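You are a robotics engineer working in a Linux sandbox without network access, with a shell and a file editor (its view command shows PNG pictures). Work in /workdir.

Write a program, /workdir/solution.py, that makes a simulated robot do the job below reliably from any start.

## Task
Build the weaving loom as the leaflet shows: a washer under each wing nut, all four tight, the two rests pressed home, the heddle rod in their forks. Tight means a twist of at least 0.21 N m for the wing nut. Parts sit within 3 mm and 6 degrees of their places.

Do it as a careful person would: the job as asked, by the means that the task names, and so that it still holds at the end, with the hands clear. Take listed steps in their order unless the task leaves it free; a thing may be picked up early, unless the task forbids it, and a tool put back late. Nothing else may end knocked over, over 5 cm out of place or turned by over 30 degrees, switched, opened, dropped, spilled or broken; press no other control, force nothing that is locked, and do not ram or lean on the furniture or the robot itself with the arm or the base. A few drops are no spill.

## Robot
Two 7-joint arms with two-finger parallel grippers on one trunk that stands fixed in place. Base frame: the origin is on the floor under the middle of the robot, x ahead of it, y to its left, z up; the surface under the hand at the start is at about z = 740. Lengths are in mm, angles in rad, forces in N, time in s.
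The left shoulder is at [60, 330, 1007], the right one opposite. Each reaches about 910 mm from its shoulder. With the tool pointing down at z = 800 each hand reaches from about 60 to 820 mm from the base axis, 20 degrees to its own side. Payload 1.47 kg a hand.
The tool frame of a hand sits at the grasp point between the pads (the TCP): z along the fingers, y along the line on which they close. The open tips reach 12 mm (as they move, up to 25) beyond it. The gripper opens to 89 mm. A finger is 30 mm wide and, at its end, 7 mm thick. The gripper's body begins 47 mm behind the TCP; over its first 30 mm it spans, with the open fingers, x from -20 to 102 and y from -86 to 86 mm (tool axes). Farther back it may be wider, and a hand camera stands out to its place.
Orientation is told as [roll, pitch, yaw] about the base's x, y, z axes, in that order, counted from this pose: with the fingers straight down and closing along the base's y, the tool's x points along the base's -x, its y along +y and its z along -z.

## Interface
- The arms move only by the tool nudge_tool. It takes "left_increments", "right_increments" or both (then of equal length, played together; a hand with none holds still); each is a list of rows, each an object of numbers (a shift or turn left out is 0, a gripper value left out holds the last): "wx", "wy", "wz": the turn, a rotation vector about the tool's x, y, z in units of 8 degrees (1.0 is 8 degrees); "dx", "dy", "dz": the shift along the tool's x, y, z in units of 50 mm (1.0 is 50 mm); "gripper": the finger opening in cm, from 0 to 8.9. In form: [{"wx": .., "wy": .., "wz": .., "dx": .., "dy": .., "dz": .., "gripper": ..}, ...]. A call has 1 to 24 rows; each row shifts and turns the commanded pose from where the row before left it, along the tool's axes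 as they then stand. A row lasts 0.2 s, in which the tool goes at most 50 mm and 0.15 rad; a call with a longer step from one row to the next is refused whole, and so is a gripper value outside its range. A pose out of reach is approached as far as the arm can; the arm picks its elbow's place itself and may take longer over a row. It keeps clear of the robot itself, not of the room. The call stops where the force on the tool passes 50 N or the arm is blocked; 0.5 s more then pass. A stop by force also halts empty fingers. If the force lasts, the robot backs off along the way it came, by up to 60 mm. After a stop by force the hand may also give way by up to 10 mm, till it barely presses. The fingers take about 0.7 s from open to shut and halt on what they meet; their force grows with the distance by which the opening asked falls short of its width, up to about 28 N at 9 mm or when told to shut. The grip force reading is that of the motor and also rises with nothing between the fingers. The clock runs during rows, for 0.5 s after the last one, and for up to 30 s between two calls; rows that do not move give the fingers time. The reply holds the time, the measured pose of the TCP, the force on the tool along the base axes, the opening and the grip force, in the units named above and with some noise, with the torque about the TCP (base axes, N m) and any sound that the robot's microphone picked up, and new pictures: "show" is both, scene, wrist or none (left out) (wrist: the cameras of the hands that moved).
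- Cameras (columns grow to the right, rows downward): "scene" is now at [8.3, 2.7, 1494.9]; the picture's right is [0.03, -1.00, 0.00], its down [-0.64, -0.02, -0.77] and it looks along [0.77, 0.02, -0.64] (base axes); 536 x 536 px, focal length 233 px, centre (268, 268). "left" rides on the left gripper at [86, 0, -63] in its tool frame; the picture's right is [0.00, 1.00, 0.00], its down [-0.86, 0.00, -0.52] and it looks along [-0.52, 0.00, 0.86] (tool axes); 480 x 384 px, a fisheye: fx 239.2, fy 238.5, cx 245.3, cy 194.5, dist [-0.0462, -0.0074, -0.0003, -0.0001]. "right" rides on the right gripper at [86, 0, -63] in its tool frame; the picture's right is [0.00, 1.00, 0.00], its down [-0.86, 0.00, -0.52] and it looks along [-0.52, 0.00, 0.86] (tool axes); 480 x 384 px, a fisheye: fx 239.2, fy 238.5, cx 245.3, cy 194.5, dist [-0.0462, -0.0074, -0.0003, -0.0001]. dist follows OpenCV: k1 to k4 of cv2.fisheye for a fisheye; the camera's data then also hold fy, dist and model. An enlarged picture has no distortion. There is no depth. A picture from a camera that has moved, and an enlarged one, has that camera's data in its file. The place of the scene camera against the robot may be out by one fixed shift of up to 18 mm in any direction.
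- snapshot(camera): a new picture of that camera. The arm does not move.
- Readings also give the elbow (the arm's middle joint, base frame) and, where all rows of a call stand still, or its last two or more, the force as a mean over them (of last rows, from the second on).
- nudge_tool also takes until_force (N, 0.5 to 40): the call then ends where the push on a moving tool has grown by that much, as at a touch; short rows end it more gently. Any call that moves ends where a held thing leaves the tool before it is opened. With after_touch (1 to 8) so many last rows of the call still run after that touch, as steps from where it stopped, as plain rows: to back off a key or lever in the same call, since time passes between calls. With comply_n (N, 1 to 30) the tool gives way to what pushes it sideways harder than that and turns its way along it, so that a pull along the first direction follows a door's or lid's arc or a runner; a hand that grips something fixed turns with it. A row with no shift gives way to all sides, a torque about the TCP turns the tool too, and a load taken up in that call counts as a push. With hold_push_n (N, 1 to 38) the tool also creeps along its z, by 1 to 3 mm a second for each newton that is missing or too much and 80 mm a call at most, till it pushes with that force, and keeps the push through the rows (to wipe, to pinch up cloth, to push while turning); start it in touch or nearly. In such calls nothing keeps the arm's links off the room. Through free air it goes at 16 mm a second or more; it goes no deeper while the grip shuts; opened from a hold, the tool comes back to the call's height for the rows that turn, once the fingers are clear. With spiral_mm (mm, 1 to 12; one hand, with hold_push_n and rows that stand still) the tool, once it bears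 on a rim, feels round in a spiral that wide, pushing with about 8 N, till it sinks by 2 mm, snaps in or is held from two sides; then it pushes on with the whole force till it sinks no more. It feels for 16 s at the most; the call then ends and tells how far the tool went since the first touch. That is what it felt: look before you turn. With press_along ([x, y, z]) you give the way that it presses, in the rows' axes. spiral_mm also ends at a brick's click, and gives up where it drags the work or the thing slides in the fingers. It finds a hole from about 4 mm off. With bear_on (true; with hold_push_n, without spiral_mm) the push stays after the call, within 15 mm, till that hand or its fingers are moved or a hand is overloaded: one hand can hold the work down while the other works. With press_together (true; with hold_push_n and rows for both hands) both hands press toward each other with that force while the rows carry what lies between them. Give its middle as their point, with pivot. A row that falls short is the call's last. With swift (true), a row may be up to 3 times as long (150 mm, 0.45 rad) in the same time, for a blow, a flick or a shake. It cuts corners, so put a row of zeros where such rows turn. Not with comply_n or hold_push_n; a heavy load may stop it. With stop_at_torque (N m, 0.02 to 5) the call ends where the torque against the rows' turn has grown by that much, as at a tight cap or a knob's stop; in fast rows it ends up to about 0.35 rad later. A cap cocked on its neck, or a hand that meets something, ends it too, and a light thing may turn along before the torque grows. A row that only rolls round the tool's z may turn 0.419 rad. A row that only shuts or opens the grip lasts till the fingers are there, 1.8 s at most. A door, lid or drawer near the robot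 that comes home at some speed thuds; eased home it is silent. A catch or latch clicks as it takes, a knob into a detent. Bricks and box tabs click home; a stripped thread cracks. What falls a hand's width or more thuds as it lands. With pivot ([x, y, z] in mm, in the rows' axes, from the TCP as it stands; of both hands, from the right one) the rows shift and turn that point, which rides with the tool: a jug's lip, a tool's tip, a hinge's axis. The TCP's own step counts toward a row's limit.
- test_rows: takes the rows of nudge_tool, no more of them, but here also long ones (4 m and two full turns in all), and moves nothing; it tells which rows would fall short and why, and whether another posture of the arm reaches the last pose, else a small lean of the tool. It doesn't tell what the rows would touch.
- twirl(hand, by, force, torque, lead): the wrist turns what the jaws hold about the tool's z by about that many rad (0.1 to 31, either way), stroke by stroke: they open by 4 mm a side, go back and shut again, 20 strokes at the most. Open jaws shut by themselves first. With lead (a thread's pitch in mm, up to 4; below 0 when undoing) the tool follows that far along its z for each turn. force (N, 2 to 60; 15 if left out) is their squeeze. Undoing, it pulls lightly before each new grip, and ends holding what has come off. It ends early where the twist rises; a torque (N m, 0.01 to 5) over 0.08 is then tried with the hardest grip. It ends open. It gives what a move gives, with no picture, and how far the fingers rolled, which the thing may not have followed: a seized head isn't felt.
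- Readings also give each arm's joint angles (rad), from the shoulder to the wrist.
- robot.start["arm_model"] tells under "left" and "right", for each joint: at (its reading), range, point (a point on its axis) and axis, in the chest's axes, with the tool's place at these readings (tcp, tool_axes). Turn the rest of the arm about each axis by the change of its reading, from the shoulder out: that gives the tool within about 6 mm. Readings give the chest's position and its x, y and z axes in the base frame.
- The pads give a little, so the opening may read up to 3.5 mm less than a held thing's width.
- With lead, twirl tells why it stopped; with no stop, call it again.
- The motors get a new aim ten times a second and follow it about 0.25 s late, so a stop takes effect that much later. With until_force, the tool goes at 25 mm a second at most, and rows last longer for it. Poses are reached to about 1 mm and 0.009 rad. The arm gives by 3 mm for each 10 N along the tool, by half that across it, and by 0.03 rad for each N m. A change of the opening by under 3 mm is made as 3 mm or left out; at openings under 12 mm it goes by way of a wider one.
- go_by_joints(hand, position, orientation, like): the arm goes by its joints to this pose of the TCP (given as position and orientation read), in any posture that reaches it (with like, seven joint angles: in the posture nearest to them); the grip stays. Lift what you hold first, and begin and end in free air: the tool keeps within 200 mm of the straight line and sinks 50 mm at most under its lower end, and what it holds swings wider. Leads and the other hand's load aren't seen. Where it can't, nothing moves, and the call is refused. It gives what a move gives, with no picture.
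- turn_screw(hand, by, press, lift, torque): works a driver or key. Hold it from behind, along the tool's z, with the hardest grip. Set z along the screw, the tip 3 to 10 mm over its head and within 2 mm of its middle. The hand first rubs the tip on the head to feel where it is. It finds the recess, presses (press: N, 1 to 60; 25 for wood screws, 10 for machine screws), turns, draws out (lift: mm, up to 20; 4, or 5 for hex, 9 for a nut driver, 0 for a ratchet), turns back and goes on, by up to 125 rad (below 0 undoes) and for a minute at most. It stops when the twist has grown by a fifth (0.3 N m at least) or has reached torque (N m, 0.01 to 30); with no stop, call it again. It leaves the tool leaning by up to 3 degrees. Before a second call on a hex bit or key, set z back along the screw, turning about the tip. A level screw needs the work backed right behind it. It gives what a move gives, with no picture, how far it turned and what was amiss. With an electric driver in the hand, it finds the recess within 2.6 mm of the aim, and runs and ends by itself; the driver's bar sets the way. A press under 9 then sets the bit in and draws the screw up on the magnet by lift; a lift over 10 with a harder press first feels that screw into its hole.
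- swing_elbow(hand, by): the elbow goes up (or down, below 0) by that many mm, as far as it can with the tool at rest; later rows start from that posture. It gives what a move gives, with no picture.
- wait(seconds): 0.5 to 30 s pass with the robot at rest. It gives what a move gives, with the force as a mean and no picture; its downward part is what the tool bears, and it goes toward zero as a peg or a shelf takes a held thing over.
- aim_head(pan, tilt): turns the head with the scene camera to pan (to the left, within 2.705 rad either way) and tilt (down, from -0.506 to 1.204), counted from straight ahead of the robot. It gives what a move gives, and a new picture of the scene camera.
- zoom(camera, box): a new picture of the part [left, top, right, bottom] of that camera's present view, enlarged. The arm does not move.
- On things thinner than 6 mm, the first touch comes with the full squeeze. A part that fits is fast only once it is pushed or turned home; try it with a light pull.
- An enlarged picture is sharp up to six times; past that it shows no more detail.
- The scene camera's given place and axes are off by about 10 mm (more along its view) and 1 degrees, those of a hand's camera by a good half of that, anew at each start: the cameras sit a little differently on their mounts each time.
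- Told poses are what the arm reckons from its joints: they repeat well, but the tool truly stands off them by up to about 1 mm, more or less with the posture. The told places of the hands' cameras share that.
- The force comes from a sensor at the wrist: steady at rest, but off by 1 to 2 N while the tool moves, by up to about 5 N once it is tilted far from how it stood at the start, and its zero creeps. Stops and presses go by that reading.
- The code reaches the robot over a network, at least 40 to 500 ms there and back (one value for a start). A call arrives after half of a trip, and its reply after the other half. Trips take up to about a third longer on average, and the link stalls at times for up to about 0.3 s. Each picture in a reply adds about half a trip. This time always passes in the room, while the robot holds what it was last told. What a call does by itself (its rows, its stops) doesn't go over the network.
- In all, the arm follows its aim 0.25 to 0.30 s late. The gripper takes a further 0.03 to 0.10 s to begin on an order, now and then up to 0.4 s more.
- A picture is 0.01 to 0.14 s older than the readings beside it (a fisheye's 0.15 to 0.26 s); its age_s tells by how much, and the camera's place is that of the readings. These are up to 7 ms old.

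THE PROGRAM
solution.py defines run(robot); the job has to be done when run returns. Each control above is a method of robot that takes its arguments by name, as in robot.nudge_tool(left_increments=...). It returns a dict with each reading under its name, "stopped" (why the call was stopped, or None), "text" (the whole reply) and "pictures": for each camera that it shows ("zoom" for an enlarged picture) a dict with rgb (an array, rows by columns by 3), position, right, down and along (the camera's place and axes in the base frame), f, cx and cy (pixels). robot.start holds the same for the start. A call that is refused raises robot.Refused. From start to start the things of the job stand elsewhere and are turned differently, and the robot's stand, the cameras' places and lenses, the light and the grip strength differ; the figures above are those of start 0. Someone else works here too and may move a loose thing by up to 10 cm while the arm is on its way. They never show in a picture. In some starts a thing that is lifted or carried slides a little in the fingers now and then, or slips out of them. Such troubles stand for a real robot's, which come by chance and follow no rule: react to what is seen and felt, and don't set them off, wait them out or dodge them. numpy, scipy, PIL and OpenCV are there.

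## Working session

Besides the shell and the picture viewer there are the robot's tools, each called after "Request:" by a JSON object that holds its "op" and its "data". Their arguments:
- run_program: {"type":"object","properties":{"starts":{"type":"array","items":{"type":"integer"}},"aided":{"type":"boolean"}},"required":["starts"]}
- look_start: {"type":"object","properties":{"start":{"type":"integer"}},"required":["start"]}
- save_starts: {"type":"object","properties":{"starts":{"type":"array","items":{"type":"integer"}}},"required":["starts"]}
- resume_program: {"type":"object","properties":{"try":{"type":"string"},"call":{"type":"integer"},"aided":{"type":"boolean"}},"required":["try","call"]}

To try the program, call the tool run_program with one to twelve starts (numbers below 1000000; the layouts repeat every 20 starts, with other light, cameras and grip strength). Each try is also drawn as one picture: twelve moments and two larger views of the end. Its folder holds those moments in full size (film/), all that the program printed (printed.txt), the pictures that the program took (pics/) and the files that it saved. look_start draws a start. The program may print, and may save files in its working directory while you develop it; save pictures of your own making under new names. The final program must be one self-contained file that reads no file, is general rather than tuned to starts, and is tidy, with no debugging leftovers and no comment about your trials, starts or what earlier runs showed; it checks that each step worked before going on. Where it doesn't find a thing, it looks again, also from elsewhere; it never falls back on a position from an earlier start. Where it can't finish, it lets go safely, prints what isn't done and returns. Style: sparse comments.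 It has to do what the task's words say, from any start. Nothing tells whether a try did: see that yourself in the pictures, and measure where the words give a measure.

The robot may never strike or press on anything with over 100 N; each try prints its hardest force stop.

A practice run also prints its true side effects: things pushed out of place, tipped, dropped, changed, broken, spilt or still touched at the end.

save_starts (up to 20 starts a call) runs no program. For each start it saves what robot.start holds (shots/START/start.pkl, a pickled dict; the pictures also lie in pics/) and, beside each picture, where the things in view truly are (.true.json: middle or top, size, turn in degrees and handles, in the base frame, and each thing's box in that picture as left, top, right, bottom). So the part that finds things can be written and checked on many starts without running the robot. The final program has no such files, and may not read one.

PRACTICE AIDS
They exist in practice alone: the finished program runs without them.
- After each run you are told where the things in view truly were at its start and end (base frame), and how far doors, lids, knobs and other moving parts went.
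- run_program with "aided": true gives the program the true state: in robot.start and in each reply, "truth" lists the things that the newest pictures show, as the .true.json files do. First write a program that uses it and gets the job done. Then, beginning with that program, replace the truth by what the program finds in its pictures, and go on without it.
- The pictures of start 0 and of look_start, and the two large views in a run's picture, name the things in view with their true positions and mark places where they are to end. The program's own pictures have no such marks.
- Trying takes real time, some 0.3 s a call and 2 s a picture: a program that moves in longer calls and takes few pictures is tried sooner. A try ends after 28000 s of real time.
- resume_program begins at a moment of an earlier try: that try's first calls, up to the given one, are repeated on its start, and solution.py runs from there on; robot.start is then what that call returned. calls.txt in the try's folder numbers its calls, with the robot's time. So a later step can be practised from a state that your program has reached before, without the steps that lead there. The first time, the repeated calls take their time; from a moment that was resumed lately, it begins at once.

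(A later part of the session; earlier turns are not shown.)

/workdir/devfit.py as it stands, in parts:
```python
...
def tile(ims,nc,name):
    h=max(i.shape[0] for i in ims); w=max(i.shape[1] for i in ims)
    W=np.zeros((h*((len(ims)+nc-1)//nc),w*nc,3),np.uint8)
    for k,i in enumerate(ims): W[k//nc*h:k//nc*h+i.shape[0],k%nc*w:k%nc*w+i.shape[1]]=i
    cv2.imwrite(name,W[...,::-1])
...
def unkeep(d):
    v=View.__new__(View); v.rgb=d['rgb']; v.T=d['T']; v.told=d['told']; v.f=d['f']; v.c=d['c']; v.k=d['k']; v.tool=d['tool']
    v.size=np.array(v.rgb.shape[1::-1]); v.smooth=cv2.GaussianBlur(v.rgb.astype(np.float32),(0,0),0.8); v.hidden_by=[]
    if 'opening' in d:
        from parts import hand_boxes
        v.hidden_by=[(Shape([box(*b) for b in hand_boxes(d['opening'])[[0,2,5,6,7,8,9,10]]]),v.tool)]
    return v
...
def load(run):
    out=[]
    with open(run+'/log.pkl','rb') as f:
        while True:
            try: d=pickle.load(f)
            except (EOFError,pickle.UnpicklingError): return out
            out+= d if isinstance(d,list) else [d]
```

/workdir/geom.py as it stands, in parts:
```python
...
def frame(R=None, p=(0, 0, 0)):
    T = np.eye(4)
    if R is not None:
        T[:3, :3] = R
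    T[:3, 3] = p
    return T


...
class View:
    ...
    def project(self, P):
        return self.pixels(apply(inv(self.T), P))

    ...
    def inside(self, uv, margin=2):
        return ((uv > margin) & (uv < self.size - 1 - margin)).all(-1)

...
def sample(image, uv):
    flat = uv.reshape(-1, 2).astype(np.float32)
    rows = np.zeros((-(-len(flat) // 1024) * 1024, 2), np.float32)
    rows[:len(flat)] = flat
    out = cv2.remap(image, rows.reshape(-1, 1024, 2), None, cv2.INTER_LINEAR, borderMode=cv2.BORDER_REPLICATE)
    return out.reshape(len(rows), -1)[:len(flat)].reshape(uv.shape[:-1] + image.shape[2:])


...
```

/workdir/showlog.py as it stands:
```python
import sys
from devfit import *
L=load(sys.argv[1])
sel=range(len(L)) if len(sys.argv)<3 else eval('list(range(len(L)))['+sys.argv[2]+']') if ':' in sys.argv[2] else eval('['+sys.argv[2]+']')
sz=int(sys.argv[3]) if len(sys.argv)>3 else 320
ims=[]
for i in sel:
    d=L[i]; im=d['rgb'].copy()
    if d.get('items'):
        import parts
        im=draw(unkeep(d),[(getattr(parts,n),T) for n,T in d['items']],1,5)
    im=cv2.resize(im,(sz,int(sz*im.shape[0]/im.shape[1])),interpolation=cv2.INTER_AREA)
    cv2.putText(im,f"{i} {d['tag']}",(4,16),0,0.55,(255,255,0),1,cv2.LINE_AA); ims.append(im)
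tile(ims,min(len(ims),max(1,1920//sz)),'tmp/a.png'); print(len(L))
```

Request:
{"op": "run_program", "data": {"starts": [100,101,102,103,104,105,106,107,108,109], "aided": true}}

```text
start 100: the program ran to its end; ended at 55 s after 48 calls; force stops 0; side effects: none; picture: runs/012_start100/film.png
truly, at the start (base frame, mm): loom rail middle [660.0, 229.0, 773.0], turned 11.0 degrees; warp beam middle [659.0, 385.0, 761.0], turned 0.0 degrees; warp beam middle [706.0, 442.0, 761.0], turned -178.0 degrees; steel washer middle [569.0, -125.0, 758.0], turned -90.0 degrees; steel washer middle [629.0, -125.0, 758.0], turned -90.0 degrees; heddle rod middle [679.0, -67.0, 760.0], turned -90.0 degrees; heddle rest middle [765.0, -304.0, 757.0], turned 51.0 degrees; heddle rest middle [793.0, -139.0, 757.0], turned -25.0 degrees; wing nut middle [741.0, -238.0, 755.0], turned -52.0 degrees; wing nut middle [627.0, -328.0, 748.0], turned -5.0 degrees; wing nut middle [691.0, -229.0, 754.0], turned 126.0 degrees; loom rail middle [594.0, 55.0, 773.0], turned 33.0 degrees; work board middle [689.0, 120.0, 751.0], turned -90.0 degrees
truly, at the end (base frame, mm): loom rail middle [660.0, 229.0, 773.0], turned 11.0 degrees; warp beam middle [659.0, 385.0, 761.0], turned 0.0 degrees; warp beam middle [706.0, 442.0, 761.0], turned -178.0 degrees; steel washer middle [569.0, -125.0, 758.0], turned -90.0 degrees; steel washer middle [629.0, -125.0, 758.0], turned -90.0 degrees; steel washer middle [689.0, -125.0, 758.0], turned -90.0 degrees; steel washer middle [749.0, -125.0, 758.0], turned -90.0 degrees; heddle rod middle [679.0, -67.0, 760.0], turned -90.0 degrees; heddle rest middle [765.0, -304.0, 757.0], turned 51.0 degrees; heddle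 rest middle [793.0, -139.0, 757.0], turned -25.0 degrees; wing nut middle [741.0, -238.0, 755.0], turned -52.0 degrees; wing nut middle [627.0, -328.0, 748.0], turned -5.0 degrees; wing nut middle [691.0, -229.0, 754.0], turned 126.0 degrees; wing nut middle [738.0, -177.0, 754.0], turned -174.0 degrees; loom rail middle [594.0, 55.0, 773.0], turned 33.0 degrees; pompom kit box middle [344.0, -659.0, 758.0], turned 3.0 degrees

start 101: the program ran to its end; ended at 47 s after 48 calls; force stops 0; side effects: none; picture: runs/012_start101/film.png
truly, at the start (base frame, mm): loom rail middle [700.0, 263.0, 773.0], turned 101.0 degrees; warp beam middle [609.0, 435.0, 761.0], turned 0.0 degrees; warp beam middle [701.0, 524.0, 761.0], turned -18.0 degrees; steel washer middle [519.0, -75.0, 758.0], turned -90.0 degrees; steel washer middle [579.0, -75.0, 758.0], turned -90.0 degrees; heddle rod middle [629.0, -17.0, 760.0], turned -90.0 degrees; heddle rest middle [725.0, -162.0, 757.0], turned 20.0 degrees; heddle rest middle [716.0, -280.0, 755.0], turned -111.0 degrees; wing nut middle [493.0, -159.0, 755.0], turned -165.0 degrees; wing nut middle [564.0, -120.0, 754.0], turned -49.0 degrees; wing nut middle [539.0, -165.0, 754.0], turned 164.0 degrees; wing nut middle [592.0, -198.0, 754.0], turned 139.0 degrees; loom rail middle [505.0, 141.0, 773.0], turned 58.0 degrees; work board middle [639.0, 170.0, 751.0], turned -90.0 degrees
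truly, at the end (base frame, mm): loom rail middle [700.0, 263.0, 773.0], turned 101.0 degrees; warp beam middle [609.0, 435.0, 761.0], turned 0.0 degrees; warp beam middle [701.0, 524.0, 761.0], turned -18.0 degrees; steel washer middle [519.0, -75.0, 758.0], turned -90.0 degrees; steel washer middle [579.0, -75.0, 758.0], turned -90.0 degrees; steel washer middle [639.0, -75.0, 758.0], turned -90.0 degrees; steel washer middle [699.0, -75.0, 758.0], turned -90.0 degrees; heddle rod middle [629.0, -17.0, 760.0], turned -90.0 degrees; heddle rest middle [725.0, -162.0, 757.0], turned 20.0 degrees; heddle rest middle [716.0, -280.0, 755.0], turned -111.0 degrees; wing nut middle [493.0, -159.0, 755.0], turned -165.0 degrees; wing nut middle [564.0, -120.0, 754.0], turned -49.0 degrees; wing nut middle [539.0, -165.0, 754.0], turned 164.0 degrees; wing nut middle [592.0, -198.0, 754.0], turned 139.0 degrees; loom rail middle [505.0, 141.0, 773.0], turned 58.0 degrees; pompom kit box middle [294.0, -609.0, 758.0], turned 3.0 degrees

start 102: the program ran to its end; ended at 60 s after 48 calls; force stops 0; side effects: none; picture: runs/012_start102/film.png
truly, at the start (base frame, mm): loom rail middle [703.0, 205.0, 773.0], turned -134.0 degrees; warp beam middle [609.0, 435.0, 761.0], turned 0.0 degrees; warp beam middle [539.0, 526.0, 761.0], turned -153.0 degrees; steel washer middle [519.0, -75.0, 758.0], turned -90.0 degrees; steel washer middle [579.0, -75.0, 758.0], turned -90.0 degrees; steel washer middle [639.0, -75.0, 758.0], turned -90.0 degrees; heddle rod middle [629.0, -17.0, 760.0], turned -90.0 degrees; heddle rest middle [569.0, -253.0, 757.0], turned -81.0 degrees; heddle rest middle [719.0, -219.0, 757.0], turned 34.0 degrees; wing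 nut middle [505.0, -239.0, 755.0], turned -16.0 degrees; wing nut middle [648.0, -246.0, 754.0], turned 71.0 degrees; wing nut middle [734.0, -144.0, 754.0], turned 151.0 degrees; wing nut middle [574.0, -143.0, 754.0], turned 73.0 degrees; loom rail middle [510.0, 265.0, 773.0], turned 105.0 degrees; work board middle [639.0, 170.0, 751.0], turned -90.0 degrees
truly, at the end (base frame, mm): loom rail middle [703.0, 205.0, 773.0], turned -134.0 degrees; warp beam middle [609.0, 435.0, 761.0], turned 0.0 degrees; warp beam middle [539.0, 526.0, 761.0], turned -153.0 degrees; steel washer middle [519.0, -75.0, 758.0], turned -90.0 degrees; steel washer middle [579.0, -75.0, 758.0], turned -90.0 degrees; steel washer middle [639.0, -75.0, 758.0], turned -90.0 degrees; steel washer middle [699.0, -75.0, 758.0], turned -90.0 degrees; heddle rod middle [629.0, -17.0, 760.0], turned -90.0 degrees; heddle rest middle [569.0, -253.0, 757.0], turned -81.0 degrees; heddle rest middle [719.0, -219.0, 757.0], turned 34.0 degrees; wing nut middle [505.0, -239.0, 755.0], turned -16.0 degrees; wing nut middle [648.0, -246.0, 754.0], turned 71.0 degrees; wing nut middle [734.0, -144.0, 754.0], turned 151.0 degrees; wing nut middle [574.0, -143.0, 754.0], turned 73.0 degrees; loom rail middle [510.0, 265.0, 773.0], turned 105.0 degrees; pompom kit box middle [294.0, -609.0, 758.0], turned 3.0 degrees

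start 103: the program ran to its end; ended at 60 s after 48 calls; force stops 0; side effects: none; picture: runs/012_start103/film.png
truly, at the start (base frame, mm): loom rail middle [766.0, 282.0, 773.0], turned -126.0 degrees; warp beam middle [659.0, 435.0, 761.0], turned 0.0 degrees; warp beam middle [702.0, 522.0, 761.0], turned -170.0 degrees; steel washer middle [569.0, -75.0, 758.0], turned -90.0 degrees; heddle rod middle [679.0, -17.0, 760.0], turned -90.0 degrees; heddle rest middle [745.0, -212.0, 757.0], turned -7.0 degrees; heddle rest middle [686.0, -170.0, 757.0], turned -111.0 degrees; wing nut middle [618.0, -292.0, 746.0], turned 16.0 degrees; wing nut middle [727.0, -259.0, 754.0], turned -118.0 degrees; wing nut middle [550.0, -141.0, 754.0], turned 115.0 degrees; wing nut middle [780.0, -121.0, 754.0], turned -138.0 degrees; loom rail middle [570.0, 215.0, 773.0], turned 61.0 degrees; pompom kit box middle [344.0, -609.0, 758.0], turned 3.0 degrees; yarn skein middle [349.0, -699.0, 759.0], turned 4.0 degrees; yarn skein middle [349.0, -784.0, 759.0], turned 1.0 degrees; label feeder middle [585.0, -664.0, 777.0], turned -90.0 degrees
truly, at the end (base frame, mm): loom rail middle [766.0, 282.0, 773.0], turned -126.0 degrees; warp beam middle [659.0, 435.0, 761.0], turned 0.0 degrees; warp beam middle [702.0, 522.0, 761.0], turned -170.0 degrees; steel washer middle [569.0, -75.0, 758.0], turned -90.0 degrees; steel washer middle [629.0, -75.0, 758.0], turned -90.0 degrees; steel washer middle [689.0, -75.0, 758.0], turned -90.0 degrees; steel washer middle [749.0, -75.0, 758.0], turned -90.0 degrees; heddle rod middle [679.0, -17.0, 760.0], turned -90.0 degrees; heddle rest middle [745.0, -212.0, 757.0], turned -7.0 degrees; heddle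 rest middle [686.0, -170.0, 757.0], turned -111.0 degrees; wing nut middle [618.0, -292.0, 746.0], turned 16.0 degrees; wing nut middle [727.0, -259.0, 754.0], turned -118.0 degrees; wing nut middle [550.0, -141.0, 754.0], turned 115.0 degrees; wing nut middle [780.0, -121.0, 754.0], turned -138.0 degrees; loom rail middle [570.0, 215.0, 773.0], turned 61.0 degrees; pompom kit box middle [344.0, -609.0, 758.0], turned 3.0 degrees

start 104: the program ran to its end; ended at 54 s after 48 calls; force stops 0; side effects: none; picture: runs/012_start104/film.png
truly, at the start (base frame, mm): loom rail middle [691.0, 200.0, 773.0], turned 65.0 degrees; warp beam middle [548.0, 437.0, 761.0], turned 7.0 degrees; warp beam middle [647.0, 590.0, 761.0], turned 11.0 degrees; steel washer middle [519.0, -75.0, 758.0], turned -90.0 degrees; steel washer middle [579.0, -75.0, 758.0], turned -90.0 degrees; steel washer middle [639.0, -75.0, 758.0], turned -90.0 degrees; heddle rod middle [629.0, -17.0, 760.0], turned -90.0 degrees; heddle rest middle [573.0, -138.0, 757.0], turned 159.0 degrees; heddle rest middle [636.0, -283.0, 753.0], turned -170.0 degrees; wing nut middle [520.0, -189.0, 755.0], turned -175.0 degrees; wing nut middle [508.0, -262.0, 754.0], turned 131.0 degrees; wing nut middle [691.0, -251.0, 754.0], turned 41.0 degrees; wing nut middle [564.0, -259.0, 755.0], turned 95.0 degrees; loom rail middle [544.0, 170.0, 773.0], turned -90.0 degrees; work board middle [639.0, 170.0, 751.0], turned -90.0 degrees
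truly, at the end (base frame, mm): loom rail middle [691.0, 200.0, 773.0], turned 65.0 degrees; warp beam middle [548.0, 437.0, 761.0], turned 7.0 degrees; warp beam middle [647.0, 590.0, 761.0], turned 11.0 degrees; steel washer middle [519.0, -75.0, 758.0], turned -90.0 degrees; steel washer middle [579.0, -75.0, 758.0], turned -90.0 degrees; steel washer middle [639.0, -75.0, 758.0], turned -90.0 degrees; steel washer middle [699.0, -75.0, 758.0], turned -90.0 degrees; heddle rod middle [629.0, -17.0, 760.0], turned -90.0 degrees; heddle rest middle [573.0, -138.0, 757.0], turned 159.0 degrees; heddle rest middle [636.0, -283.0, 753.0], turned -170.0 degrees; wing nut middle [520.0, -189.0, 755.0], turned -175.0 degrees; wing nut middle [508.0, -262.0, 754.0], turned 131.0 degrees; wing nut middle [691.0, -251.0, 754.0], turned 41.0 degrees; wing nut middle [564.0, -259.0, 755.0], turned 95.0 degrees; loom rail middle [544.0, 170.0, 773.0], turned -90.0 degrees; pompom kit box middle [294.0, -609.0, 758.0], turned 3.0 degrees

start 105: the program ran to its end; ended at 50 s after 48 calls; force stops 0; side effects: none; picture: runs/012_start105/film.png
truly, at the start (base frame, mm): loom rail middle [689.0, 315.0, 773.0], turned 0.0 degrees; warp beam middle [659.0, 385.0, 761.0], turned 0.0 degrees; warp beam middle [613.0, 486.0, 761.0], turned -169.0 degrees; steel washer middle [569.0, -125.0, 758.0], turned -90.0 degrees; heddle rod middle [679.0, -67.0, 760.0], turned -90.0 degrees; heddle rest middle [715.0, -191.0, 757.0], turned -155.0 degrees; heddle rest middle [778.0, -294.0, 757.0], turned 147.0 degrees; wing nut middle [672.0, -294.0, 755.0], turned 164.0 degrees; wing nut middle [553.0, -215.0, 754.0], turned -102.0 degrees; wing nut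 middle [626.0, -224.0, 754.0], turned -177.0 degrees; loom rail middle [541.0, 101.0, 773.0], turned -169.0 degrees; pompom kit box middle [344.0, -659.0, 758.0], turned 3.0 degrees; yarn skein middle [349.0, -749.0, 759.0], turned 4.0 degrees; yarn skein middle [349.0, -834.0, 759.0], turned 1.0 degrees; label feeder middle [585.0, -714.0, 777.0], turned -90.0 degrees; pin tin middle [479.0, -839.0, 757.0], turned -90.0 degrees
truly, at the end (base frame, mm): loom rail middle [689.0, 315.0, 773.0], turned 0.0 degrees; warp beam middle [659.0, 385.0, 761.0], turned 0.0 degrees; warp beam middle [613.0, 486.0, 761.0], turned -169.0 degrees; steel washer middle [569.0, -125.0, 758.0], turned -90.0 degrees; steel washer middle [629.0, -125.0, 758.0], turned -90.0 degrees; steel washer middle [689.0, -125.0, 758.0], turned -90.0 degrees; steel washer middle [749.0, -125.0, 758.0], turned -90.0 degrees; heddle rod middle [679.0, -67.0, 760.0], turned -90.0 degrees; heddle rest middle [715.0, -191.0, 757.0], turned -155.0 degrees; heddle rest middle [778.0, -294.0, 757.0], turned 147.0 degrees; wing nut middle [672.0, -294.0, 755.0], turned 164.0 degrees; wing nut middle [553.0, -215.0, 754.0], turned -102.0 degrees; wing nut middle [626.0, -224.0, 754.0], turned -177.0 degrees; wing nut middle [757.0, -242.0, 754.0], turned 118.0 degrees; loom rail middle [541.0, 101.0, 773.0], turned -169.0 degrees; pompom kit box middle [344.0, -659.0, 758.0], turned 3.0 degrees

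start 106: the program ran to its end; ended at 67 s after 48 calls; force stops 0; side effects: none; picture: runs/012_start106/film.png
truly, at the start (base frame, mm): loom rail middle [639.0, 265.0, 773.0], turned 0.0 degrees; warp beam middle [651.0, 317.0, 761.0], turned 180.0 degrees; warp beam middle [583.0, 472.0, 761.0], turned -167.0 degrees; steel washer middle [519.0, -175.0, 758.0], turned -90.0 degrees; steel washer middle [579.0, -175.0, 758.0], turned -90.0 degrees; steel washer middle [639.0, -175.0, 758.0], turned -90.0 degrees; heddle rod middle [629.0, -117.0, 760.0], turned -90.0 degrees; heddle rest middle [576.0, -240.0, 757.0], turned 133.0 degrees; heddle rest middle [588.0, -317.0, 757.0], turned 12.0 degrees; wing nut middle [671.0, -357.0, 755.0], turned 60.0 degrees; wing nut middle [742.0, -216.0, 754.0], turned -79.0 degrees; wing nut middle [714.0, -266.0, 754.0], turned 171.0 degrees; wing nut middle [487.0, -262.0, 754.0], turned 166.0 degrees; loom rail middle [542.0, 125.0, 773.0], turned 28.0 degrees; work board middle [639.0, 70.0, 751.0], turned -90.0 degrees
truly, at the end (base frame, mm): loom rail middle [639.0, 265.0, 773.0], turned 0.0 degrees; warp beam middle [651.0, 317.0, 761.0], turned 180.0 degrees; warp beam middle [583.0, 472.0, 761.0], turned -167.0 degrees; steel washer middle [519.0, -175.0, 758.0], turned -90.0 degrees; steel washer middle [579.0, -175.0, 758.0], turned -90.0 degrees; steel washer middle [639.0, -175.0, 758.0], turned -90.0 degrees; steel washer middle [699.0, -175.0, 758.0], turned -90.0 degrees; heddle rod middle [629.0, -117.0, 760.0], turned -90.0 degrees; heddle rest middle [576.0, -240.0, 757.0], turned 133.0 degrees; heddle rest middle [588.0, -317.0, 757.0], turned 12.0 degrees;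 wing nut middle [671.0, -357.0, 755.0], turned 60.0 degrees; wing nut middle [742.0, -216.0, 754.0], turned -79.0 degrees; wing nut middle [714.0, -266.0, 754.0], turned 171.0 degrees; wing nut middle [487.0, -262.0, 754.0], turned 166.0 degrees; loom rail middle [542.0, 125.0, 773.0], turned 28.0 degrees; pompom kit box middle [294.0, -709.0, 758.0], turned 3.0 degrees

start 107: the program ran to its end; ended at 48 s after 48 calls; force stops 0; side effects: none; picture: runs/012_start107/film.png
truly, at the start (base frame, mm): loom rail middle [622.0, 230.0, 773.0], turned 91.0 degrees; warp beam middle [655.0, 586.0, 761.0], turned -7.0 degrees; warp beam middle [675.0, 461.0, 761.0], turned -37.0 degrees; steel washer middle [519.0, -75.0, 758.0], turned -90.0 degrees; steel washer middle [579.0, -75.0, 758.0], turned -90.0 degrees; steel washer middle [639.0, -75.0, 758.0], turned -90.0 degrees; heddle rod middle [629.0, -17.0, 760.0], turned -90.0 degrees; heddle rest middle [608.0, -267.0, 757.0], turned 167.0 degrees; heddle rest middle [607.0, -235.0, 774.0], turned 167.0 degrees; wing nut middle [664.0, -278.0, 747.0], turned -99.0 degrees; wing nut middle [746.0, -116.0, 755.0], turned -30.0 degrees; wing nut middle [731.0, -185.0, 754.0], turned -126.0 degrees; wing nut middle [706.0, -233.0, 754.0], turned -86.0 degrees; loom rail middle [468.0, 177.0, 773.0], turned -136.0 degrees; work board middle [639.0, 170.0, 751.0], turned -90.0 degrees
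truly, at the end (base frame, mm): loom rail middle [622.0, 230.0, 773.0], turned 91.0 degrees; warp beam middle [655.0, 586.0, 761.0], turned -7.0 degrees; warp beam middle [675.0, 461.0, 761.0], turned -37.0 degrees; steel washer middle [519.0, -75.0, 758.0], turned -90.0 degrees; steel washer middle [579.0, -75.0, 758.0], turned -90.0 degrees; steel washer middle [639.0, -75.0, 758.0], turned -90.0 degrees; steel washer middle [699.0, -75.0, 758.0], turned -90.0 degrees; heddle rod middle [629.0, -17.0, 760.0], turned -90.0 degrees; heddle rest middle [608.0, -267.0, 757.0], turned 167.0 degrees; heddle rest middle [607.0, -235.0, 774.0], turned 167.0 degrees; wing nut middle [664.0, -278.0, 747.0], turned -99.0 degrees; wing nut middle [746.0, -116.0, 755.0], turned -30.0 degrees; wing nut middle [731.0, -185.0, 754.0], turned -126.0 degrees; wing nut middle [706.0, -233.0, 754.0], turned -86.0 degrees; loom rail middle [468.0, 177.0, 773.0], turned -136.0 degrees; pompom kit box middle [294.0, -609.0, 758.0], turned 3.0 degrees

start 108: the program ran to its end; ended at 40 s after 48 calls; force stops 0; side effects: none; picture: runs/012_start108/film.png
truly, at the start (base frame, mm): loom rail middle [647.0, 184.0, 773.0], turned 171.0 degrees; warp beam middle [609.0, 285.0, 761.0], turned 0.0 degrees; warp beam middle [580.0, 398.0, 761.0], turned 176.0 degrees; steel washer middle [519.0, -225.0, 758.0], turned -90.0 degrees; heddle rod middle [629.0, -167.0, 760.0], turned -90.0 degrees; heddle rest middle [657.0, -353.0, 776.0], turned 86.0 degrees; heddle rest middle [698.0, -386.0, 757.0], turned -47.0 degrees; wing nut middle [605.0, -385.0, 754.0], turned -9.0 degrees; wing nut middle [696.0, -328.0, 755.0], turned 107.0 degrees; wing nut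 middle [741.0, -341.0, 754.0], turned 156.0 degrees; wing nut middle [507.0, -430.0, 747.0], turned -141.0 degrees; loom rail middle [468.0, 23.0, 773.0], turned 160.0 degrees; work board middle [639.0, 20.0, 751.0], turned -90.0 degrees
truly, at the end (base frame, mm): loom rail middle [647.0, 184.0, 773.0], turned 171.0 degrees; warp beam middle [609.0, 285.0, 761.0], turned 0.0 degrees; warp beam middle [580.0, 398.0, 761.0], turned 176.0 degrees; steel washer middle [519.0, -225.0, 758.0], turned -90.0 degrees; steel washer middle [579.0, -225.0, 758.0], turned -90.0 degrees; steel washer middle [639.0, -225.0, 758.0], turned -90.0 degrees; steel washer middle [699.0, -225.0, 758.0], turned -90.0 degrees; heddle rod middle [629.0, -167.0, 760.0], turned -90.0 degrees; heddle rest middle [657.0, -353.0, 776.0], turned 86.0 degrees; heddle rest middle [698.0, -386.0, 757.0], turned -47.0 degrees; wing nut middle [605.0, -385.0, 754.0], turned -9.0 degrees; wing nut middle [696.0, -328.0, 755.0], turned 107.0 degrees; wing nut middle [741.0, -341.0, 754.0], turned 156.0 degrees; wing nut middle [507.0, -430.0, 747.0], turned -141.0 degrees; loom rail middle [468.0, 23.0, 773.0], turned 160.0 degrees; pompom kit box middle [294.0, -759.0, 758.0], turned 3.0 degrees

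start 109: the program ran to its end; ended at 52 s after 48 calls; force stops 0; side effects: none; picture: runs/012_start109/film.png
truly, at the start (base frame, mm): loom rail middle [812.0, 152.0, 773.0], turned -104.0 degrees; warp beam middle [659.0, 335.0, 761.0], turned 0.0 degrees; warp beam middle [637.0, 491.0, 761.0], turned 86.0 degrees; steel washer middle [569.0, -175.0, 758.0], turned -90.0 degrees; steel washer middle [629.0, -175.0, 758.0], turned -90.0 degrees; heddle rod middle [679.0, -117.0, 760.0], turned -90.0 degrees; heddle rest middle [593.0, -356.0, 757.0], turned 98.0 degrees; heddle rest middle [756.0, -355.0, 757.0], turned -24.0 degrees; wing nut middle [789.0, -232.0, 755.0], turned 36.0 degrees; wing nut middle [693.0, -347.0, 754.0], turned 163.0 degrees; wing nut middle [646.0, -293.0, 754.0], turned 0.0 degrees; wing nut middle [648.0, -216.0, 754.0], turned -59.0 degrees; loom rail middle [530.0, 43.0, 773.0], turned -179.0 degrees
truly, at the end (base frame, mm): loom rail middle [812.0, 152.0, 773.0], turned -104.0 degrees; warp beam middle [659.0, 335.0, 761.0], turned 0.0 degrees; warp beam middle [637.0, 491.0, 761.0], turned 86.0 degrees; steel washer middle [569.0, -175.0, 758.0], turned -90.0 degrees; steel washer middle [629.0, -175.0, 758.0], turned -90.0 degrees; steel washer middle [689.0, -175.0, 758.0], turned -90.0 degrees; steel washer middle [749.0, -175.0, 758.0], turned -90.0 degrees; heddle rod middle [679.0, -117.0, 760.0], turned -90.0 degrees; heddle rest middle [593.0, -356.0, 757.0], turned 98.0 degrees; heddle rest middle [756.0, -355.0, 757.0], turned -24.0 degrees; wing nut middle [789.0, -232.0, 755.0], turned 36.0 degrees; wing nut middle [693.0, -347.0, 754.0], turned 163.0 degrees; wing nut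 middle [646.0, -293.0, 754.0], turned 0.0 degrees; wing nut middle [648.0, -216.0, 754.0], turned -59.0 degrees; loom rail middle [530.0, 43.0, 773.0], turned -179.0 degrees; pompom kit box middle [344.0, -709.0, 758.0], turned 3.0 degrees
```

```bash
cd /workdir; for i in 0 1 2 3 4 5 6 7 8 9; do tail -n +2 runs/012_start10$i/dev.log | tr '\n' ' ' | cut -c1-200; echo; done; head -1 runs/012_start100/dev.log; python3 showlog.py runs/012_start106 0: 240
```

```text
left 1.0 [ 5.04  6.67  7.05  0.23 -0.57 -0.92] 6.7 right 1.0 [-1.94 -0.7  -5.4  -0.18 -1.39 -0.7 ] 15.8 55.3 

left 0.993660855784469 [-2.32  2.5  11.49 -1.02  0.2  -0.61] 6.1 right 0.9844357976653697 [-0.09 -5.06 -4.94 -0.34 -0.58  0.79] 13.6 47.1 

left 0.9958563892548267 [-6.01  0.69  8.39  1.29  0.38  0.33] 8.9 right 0.9903660886319846 [ 9.86  1.33 -1.33 -0.7  -0.21  0.29] 18.1 59.5 

left 1.0 [ -6.74   5.36 -13.64  -0.08  -1.04   0.59] 7.2 right 0.9761092150170648 [-0.99  2.73  6.92 -0.31 -0.03  0.79] 20.0 59.8 

left 0.990530303030303 [ 3.81  0.75 -2.26  0.54 -0.28 -0.04] 6.6 right 0.9819168173598554 [ 2.82  3.04  1.95  0.79 -0.52 -0.05] 15.4 53.9 

left 0.9795918367346939 [-4.88  6.19  9.33 -0.07  0.05 -1.09] 6.1 right 0.9800307219662059 [-2.42  4.09 15.68  0.66  0.41  0.2 ] 17.4 49.8 

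left 1.0 [ 0.78 -1.46  5.88  1.48  0.94 -0.44] 8.0 right 1.0 [-3.26 -5.45 -2.18  0.19 -1.19  1.62] 18.8 67.1 

left 1.0 [ 2.71 -3.36 -2.74  0.62  0.06  0.46] 6.1 right 0.9851975622911786 [-4.87 -2.46 -4.72 -0.1   0.07  0.34] 14.0 48.2 

left 0.999690850575765 [ 0.71  4.89  0.58 -0.05 -0.41  0.98] 4.9 right 1.0 [-1.17  6.61 -5.54  0.42 -0.53 -0.12] 11.9 40.2 

left 1.0 [ 1.57 -5.19  1.    1.22 -1.29  0.17] 7.8 right 0.9934234406964167 [ 5.5  -1.   -4.   -0.37 -0.23 -1.18] 16.2 52.3 

/workdir/runs/012_start100
30
```

View /workdir/tmp/a.png

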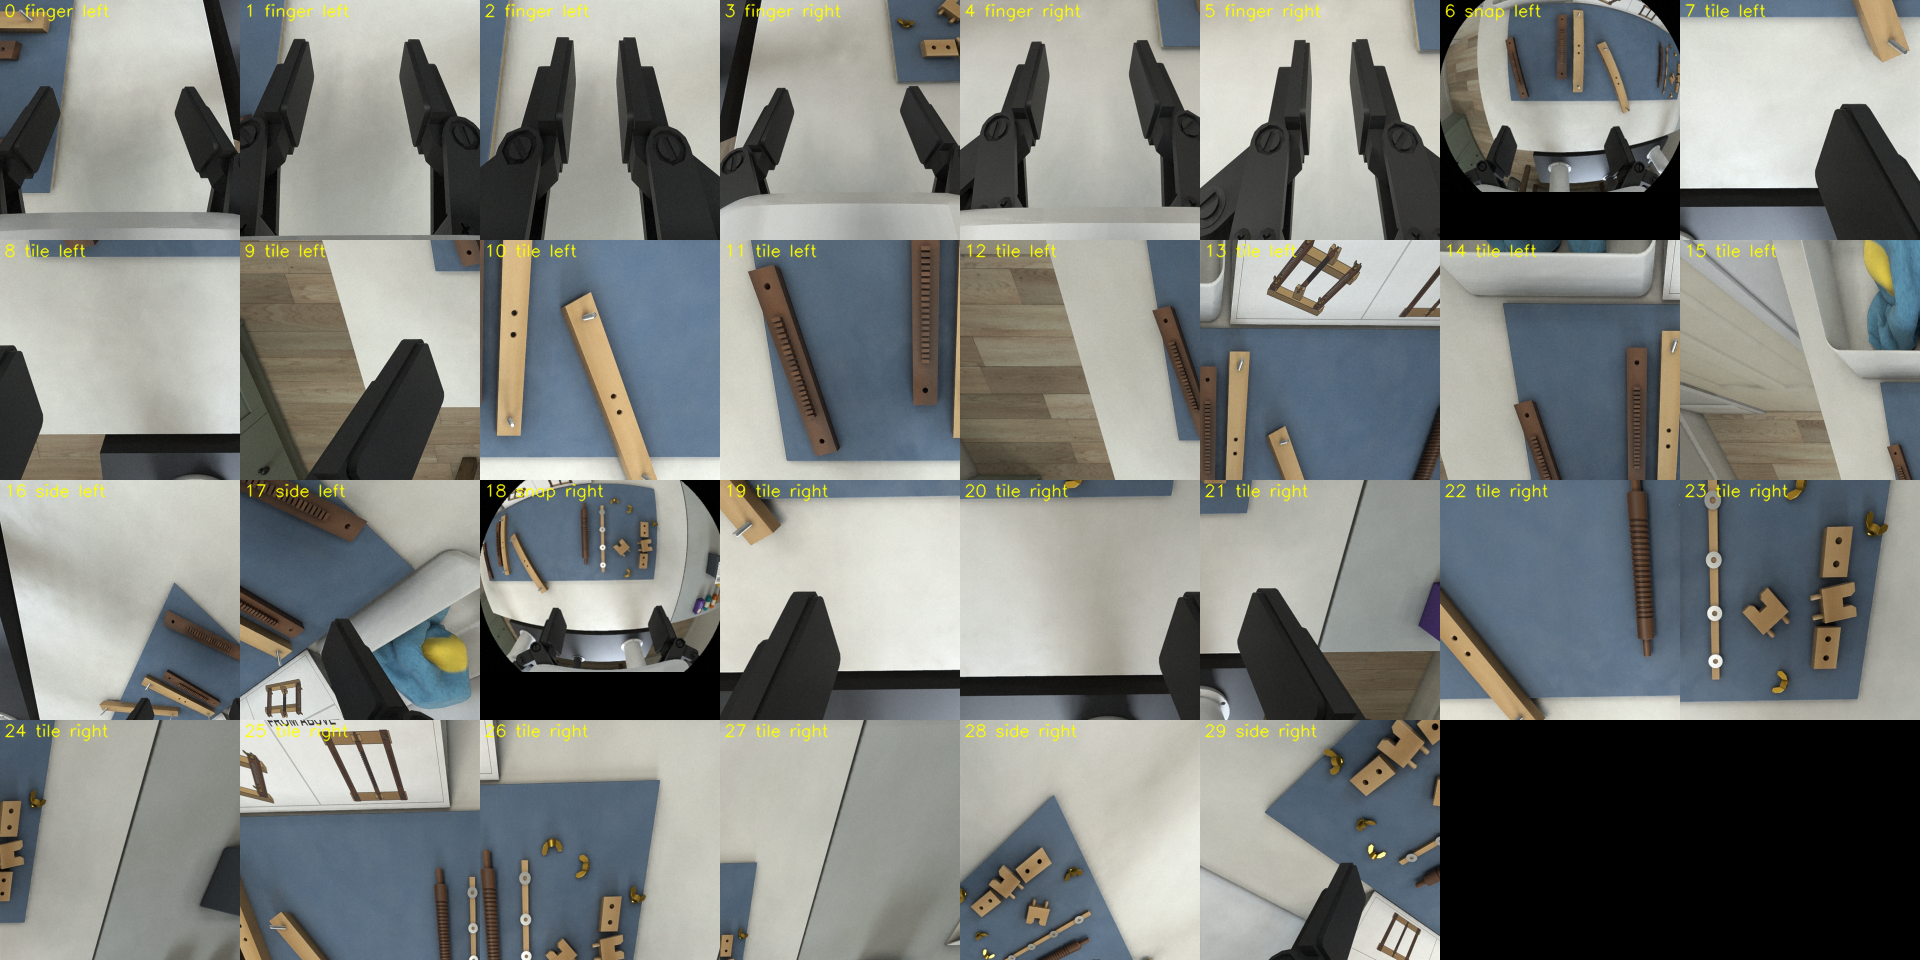

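```bash
cd /workdir && cat > t_mos.py <<'E'
from devfit import *
from see import *
import json,sys
def truthB(n):
    t=pickle.load(open(f'shots/{n%20}/start.pkl','rb'))
    for cam in ('scene','right','left'):
        for a in json.load(open(f'shots/{n%20}/pics/000_{cam}.true.json')):
            if a['name']=='heddle rod': return frame(p=[a['centre'][0]+10,a['centre'][1]+187,749.])
def mosaic(views,xs,ys,z):
    P=np.stack(np.meshgrid(xs,ys,indexing='ij')+[np.full((len(xs),len(ys)),z)] if False else list(np.meshgrid(xs,ys,indexing='ij'))+[np.full((len(xs),len(ys)),z)],-1)
    out=np.zeros(P.shape[:2]+(3,),np.float32); best=np.zeros(P.shape[:2])
    for v in views:
        uv=v.project(P); q=v.inside(uv)*(1.3-np.abs(uv/240-1).max(-1))/np.linalg.norm(P-v.T[:3,3],axis=-1)**4
        m=q>best; out[m]=sample(v.smooth,uv)[m]; best[m]=q[m]
    return out
if __name__=='__main__':
    ims=[];ims2=[]
    for n in range(100,110):
        L=load(f'runs/012_start{n}'); B=truthB(n)
        vs=[unkeep(d) for d in L if d['tag'].startswith('tile')]
        M=mosaic(vs,B[0,3]+np.arange(190,-330,-1.8),B[1,3]+np.arange(560,-570,-1.8),757.)
        ims.append(M.astype(np.uint8))
        l=np.log(M+6); a=l[...,0]-l[...,1]; b=l[...,1]-l[...,2]
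        ims2.append(np.clip(np.stack([128+a*300,128+b*120,128-(a+b)*150],-1),0,255).astype(np.uint8))
    tile(ims,3,'tmp/a.png'); tile(ims2,3,'tmp/b.png')
E
python3 t_mos.py
```

```text
Traceback (most recent call last):
  File "/workdir/t_mos.py", line 19, in <module>
    L=load(f'runs/012_start{n}'); B=truthB(n)
                                    ~~~~~~^^^
  File "/workdir/t_mos.py", line 8, in truthB
    if a['name']=='heddle rod': return frame(p=[a['centre'][0]+10,a['centre'][1]+187,749.])
       ~^^^^^^^^
TypeError: string indices must be integers, not 'str'
```

View /workdir/tmp/a.png

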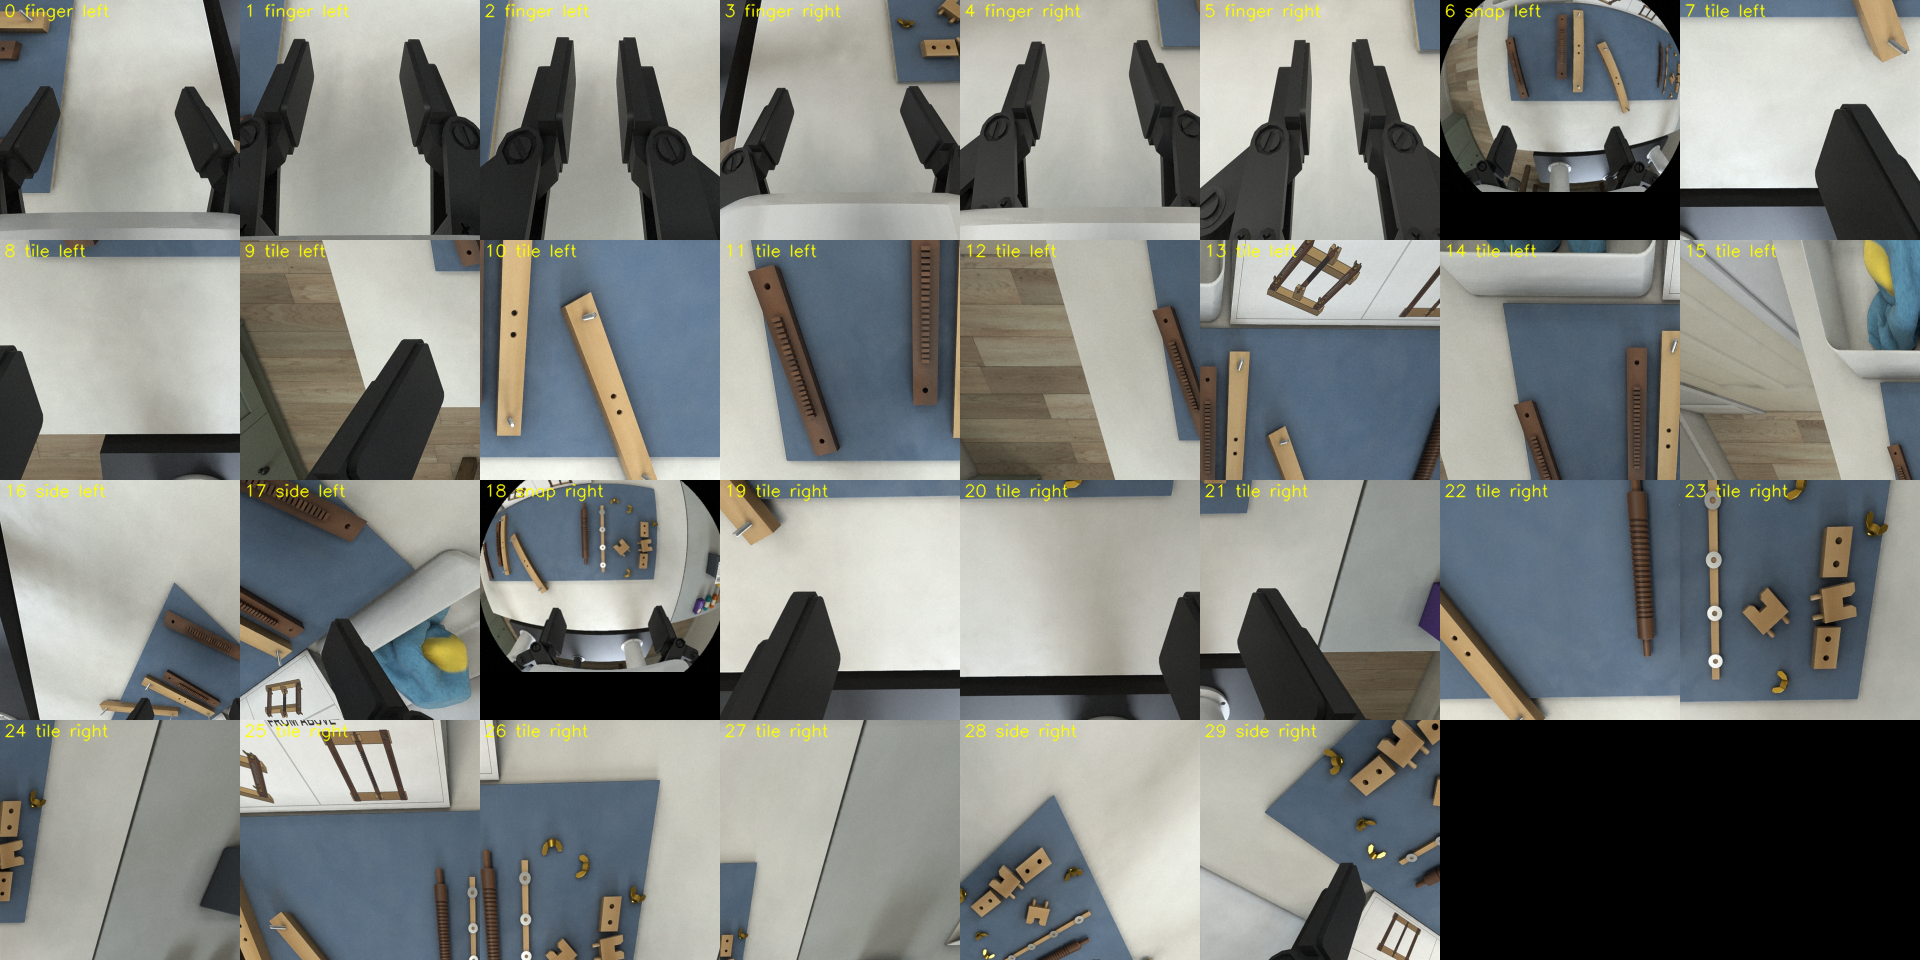

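```bash
cd /workdir && python3 - <<'E'
s=open('t_mos.py').read()
a=s.index('def truthB'); b=s.index('def mosaic')
s=s[:a]+'''def truths(n):
    out=[]
    for m in [n%20]+[k for k in (20,21,40,1007) if k%20==n%20]:
      for cam in ('scene','right','left'):
        for a in json.load(open(f'shots/{m}/pics/000_{cam}.true.json'))['things']:
            if not any(b['name']==a['name'] and np.linalg.norm(np.subtract(a['centre'],b['centre']))<6 for b in out): out.append(a)
    return out
def truthB(n):
    for a in truths(n):
        if a['name']=='heddle rod': return frame(p=[a['centre'][0]+10,a['centre'][1]+187,749.])
'''+s[b:]
open('t_mos.py','w').write(s)
E
python3 t_mos.py
```

```text
(no output)
```

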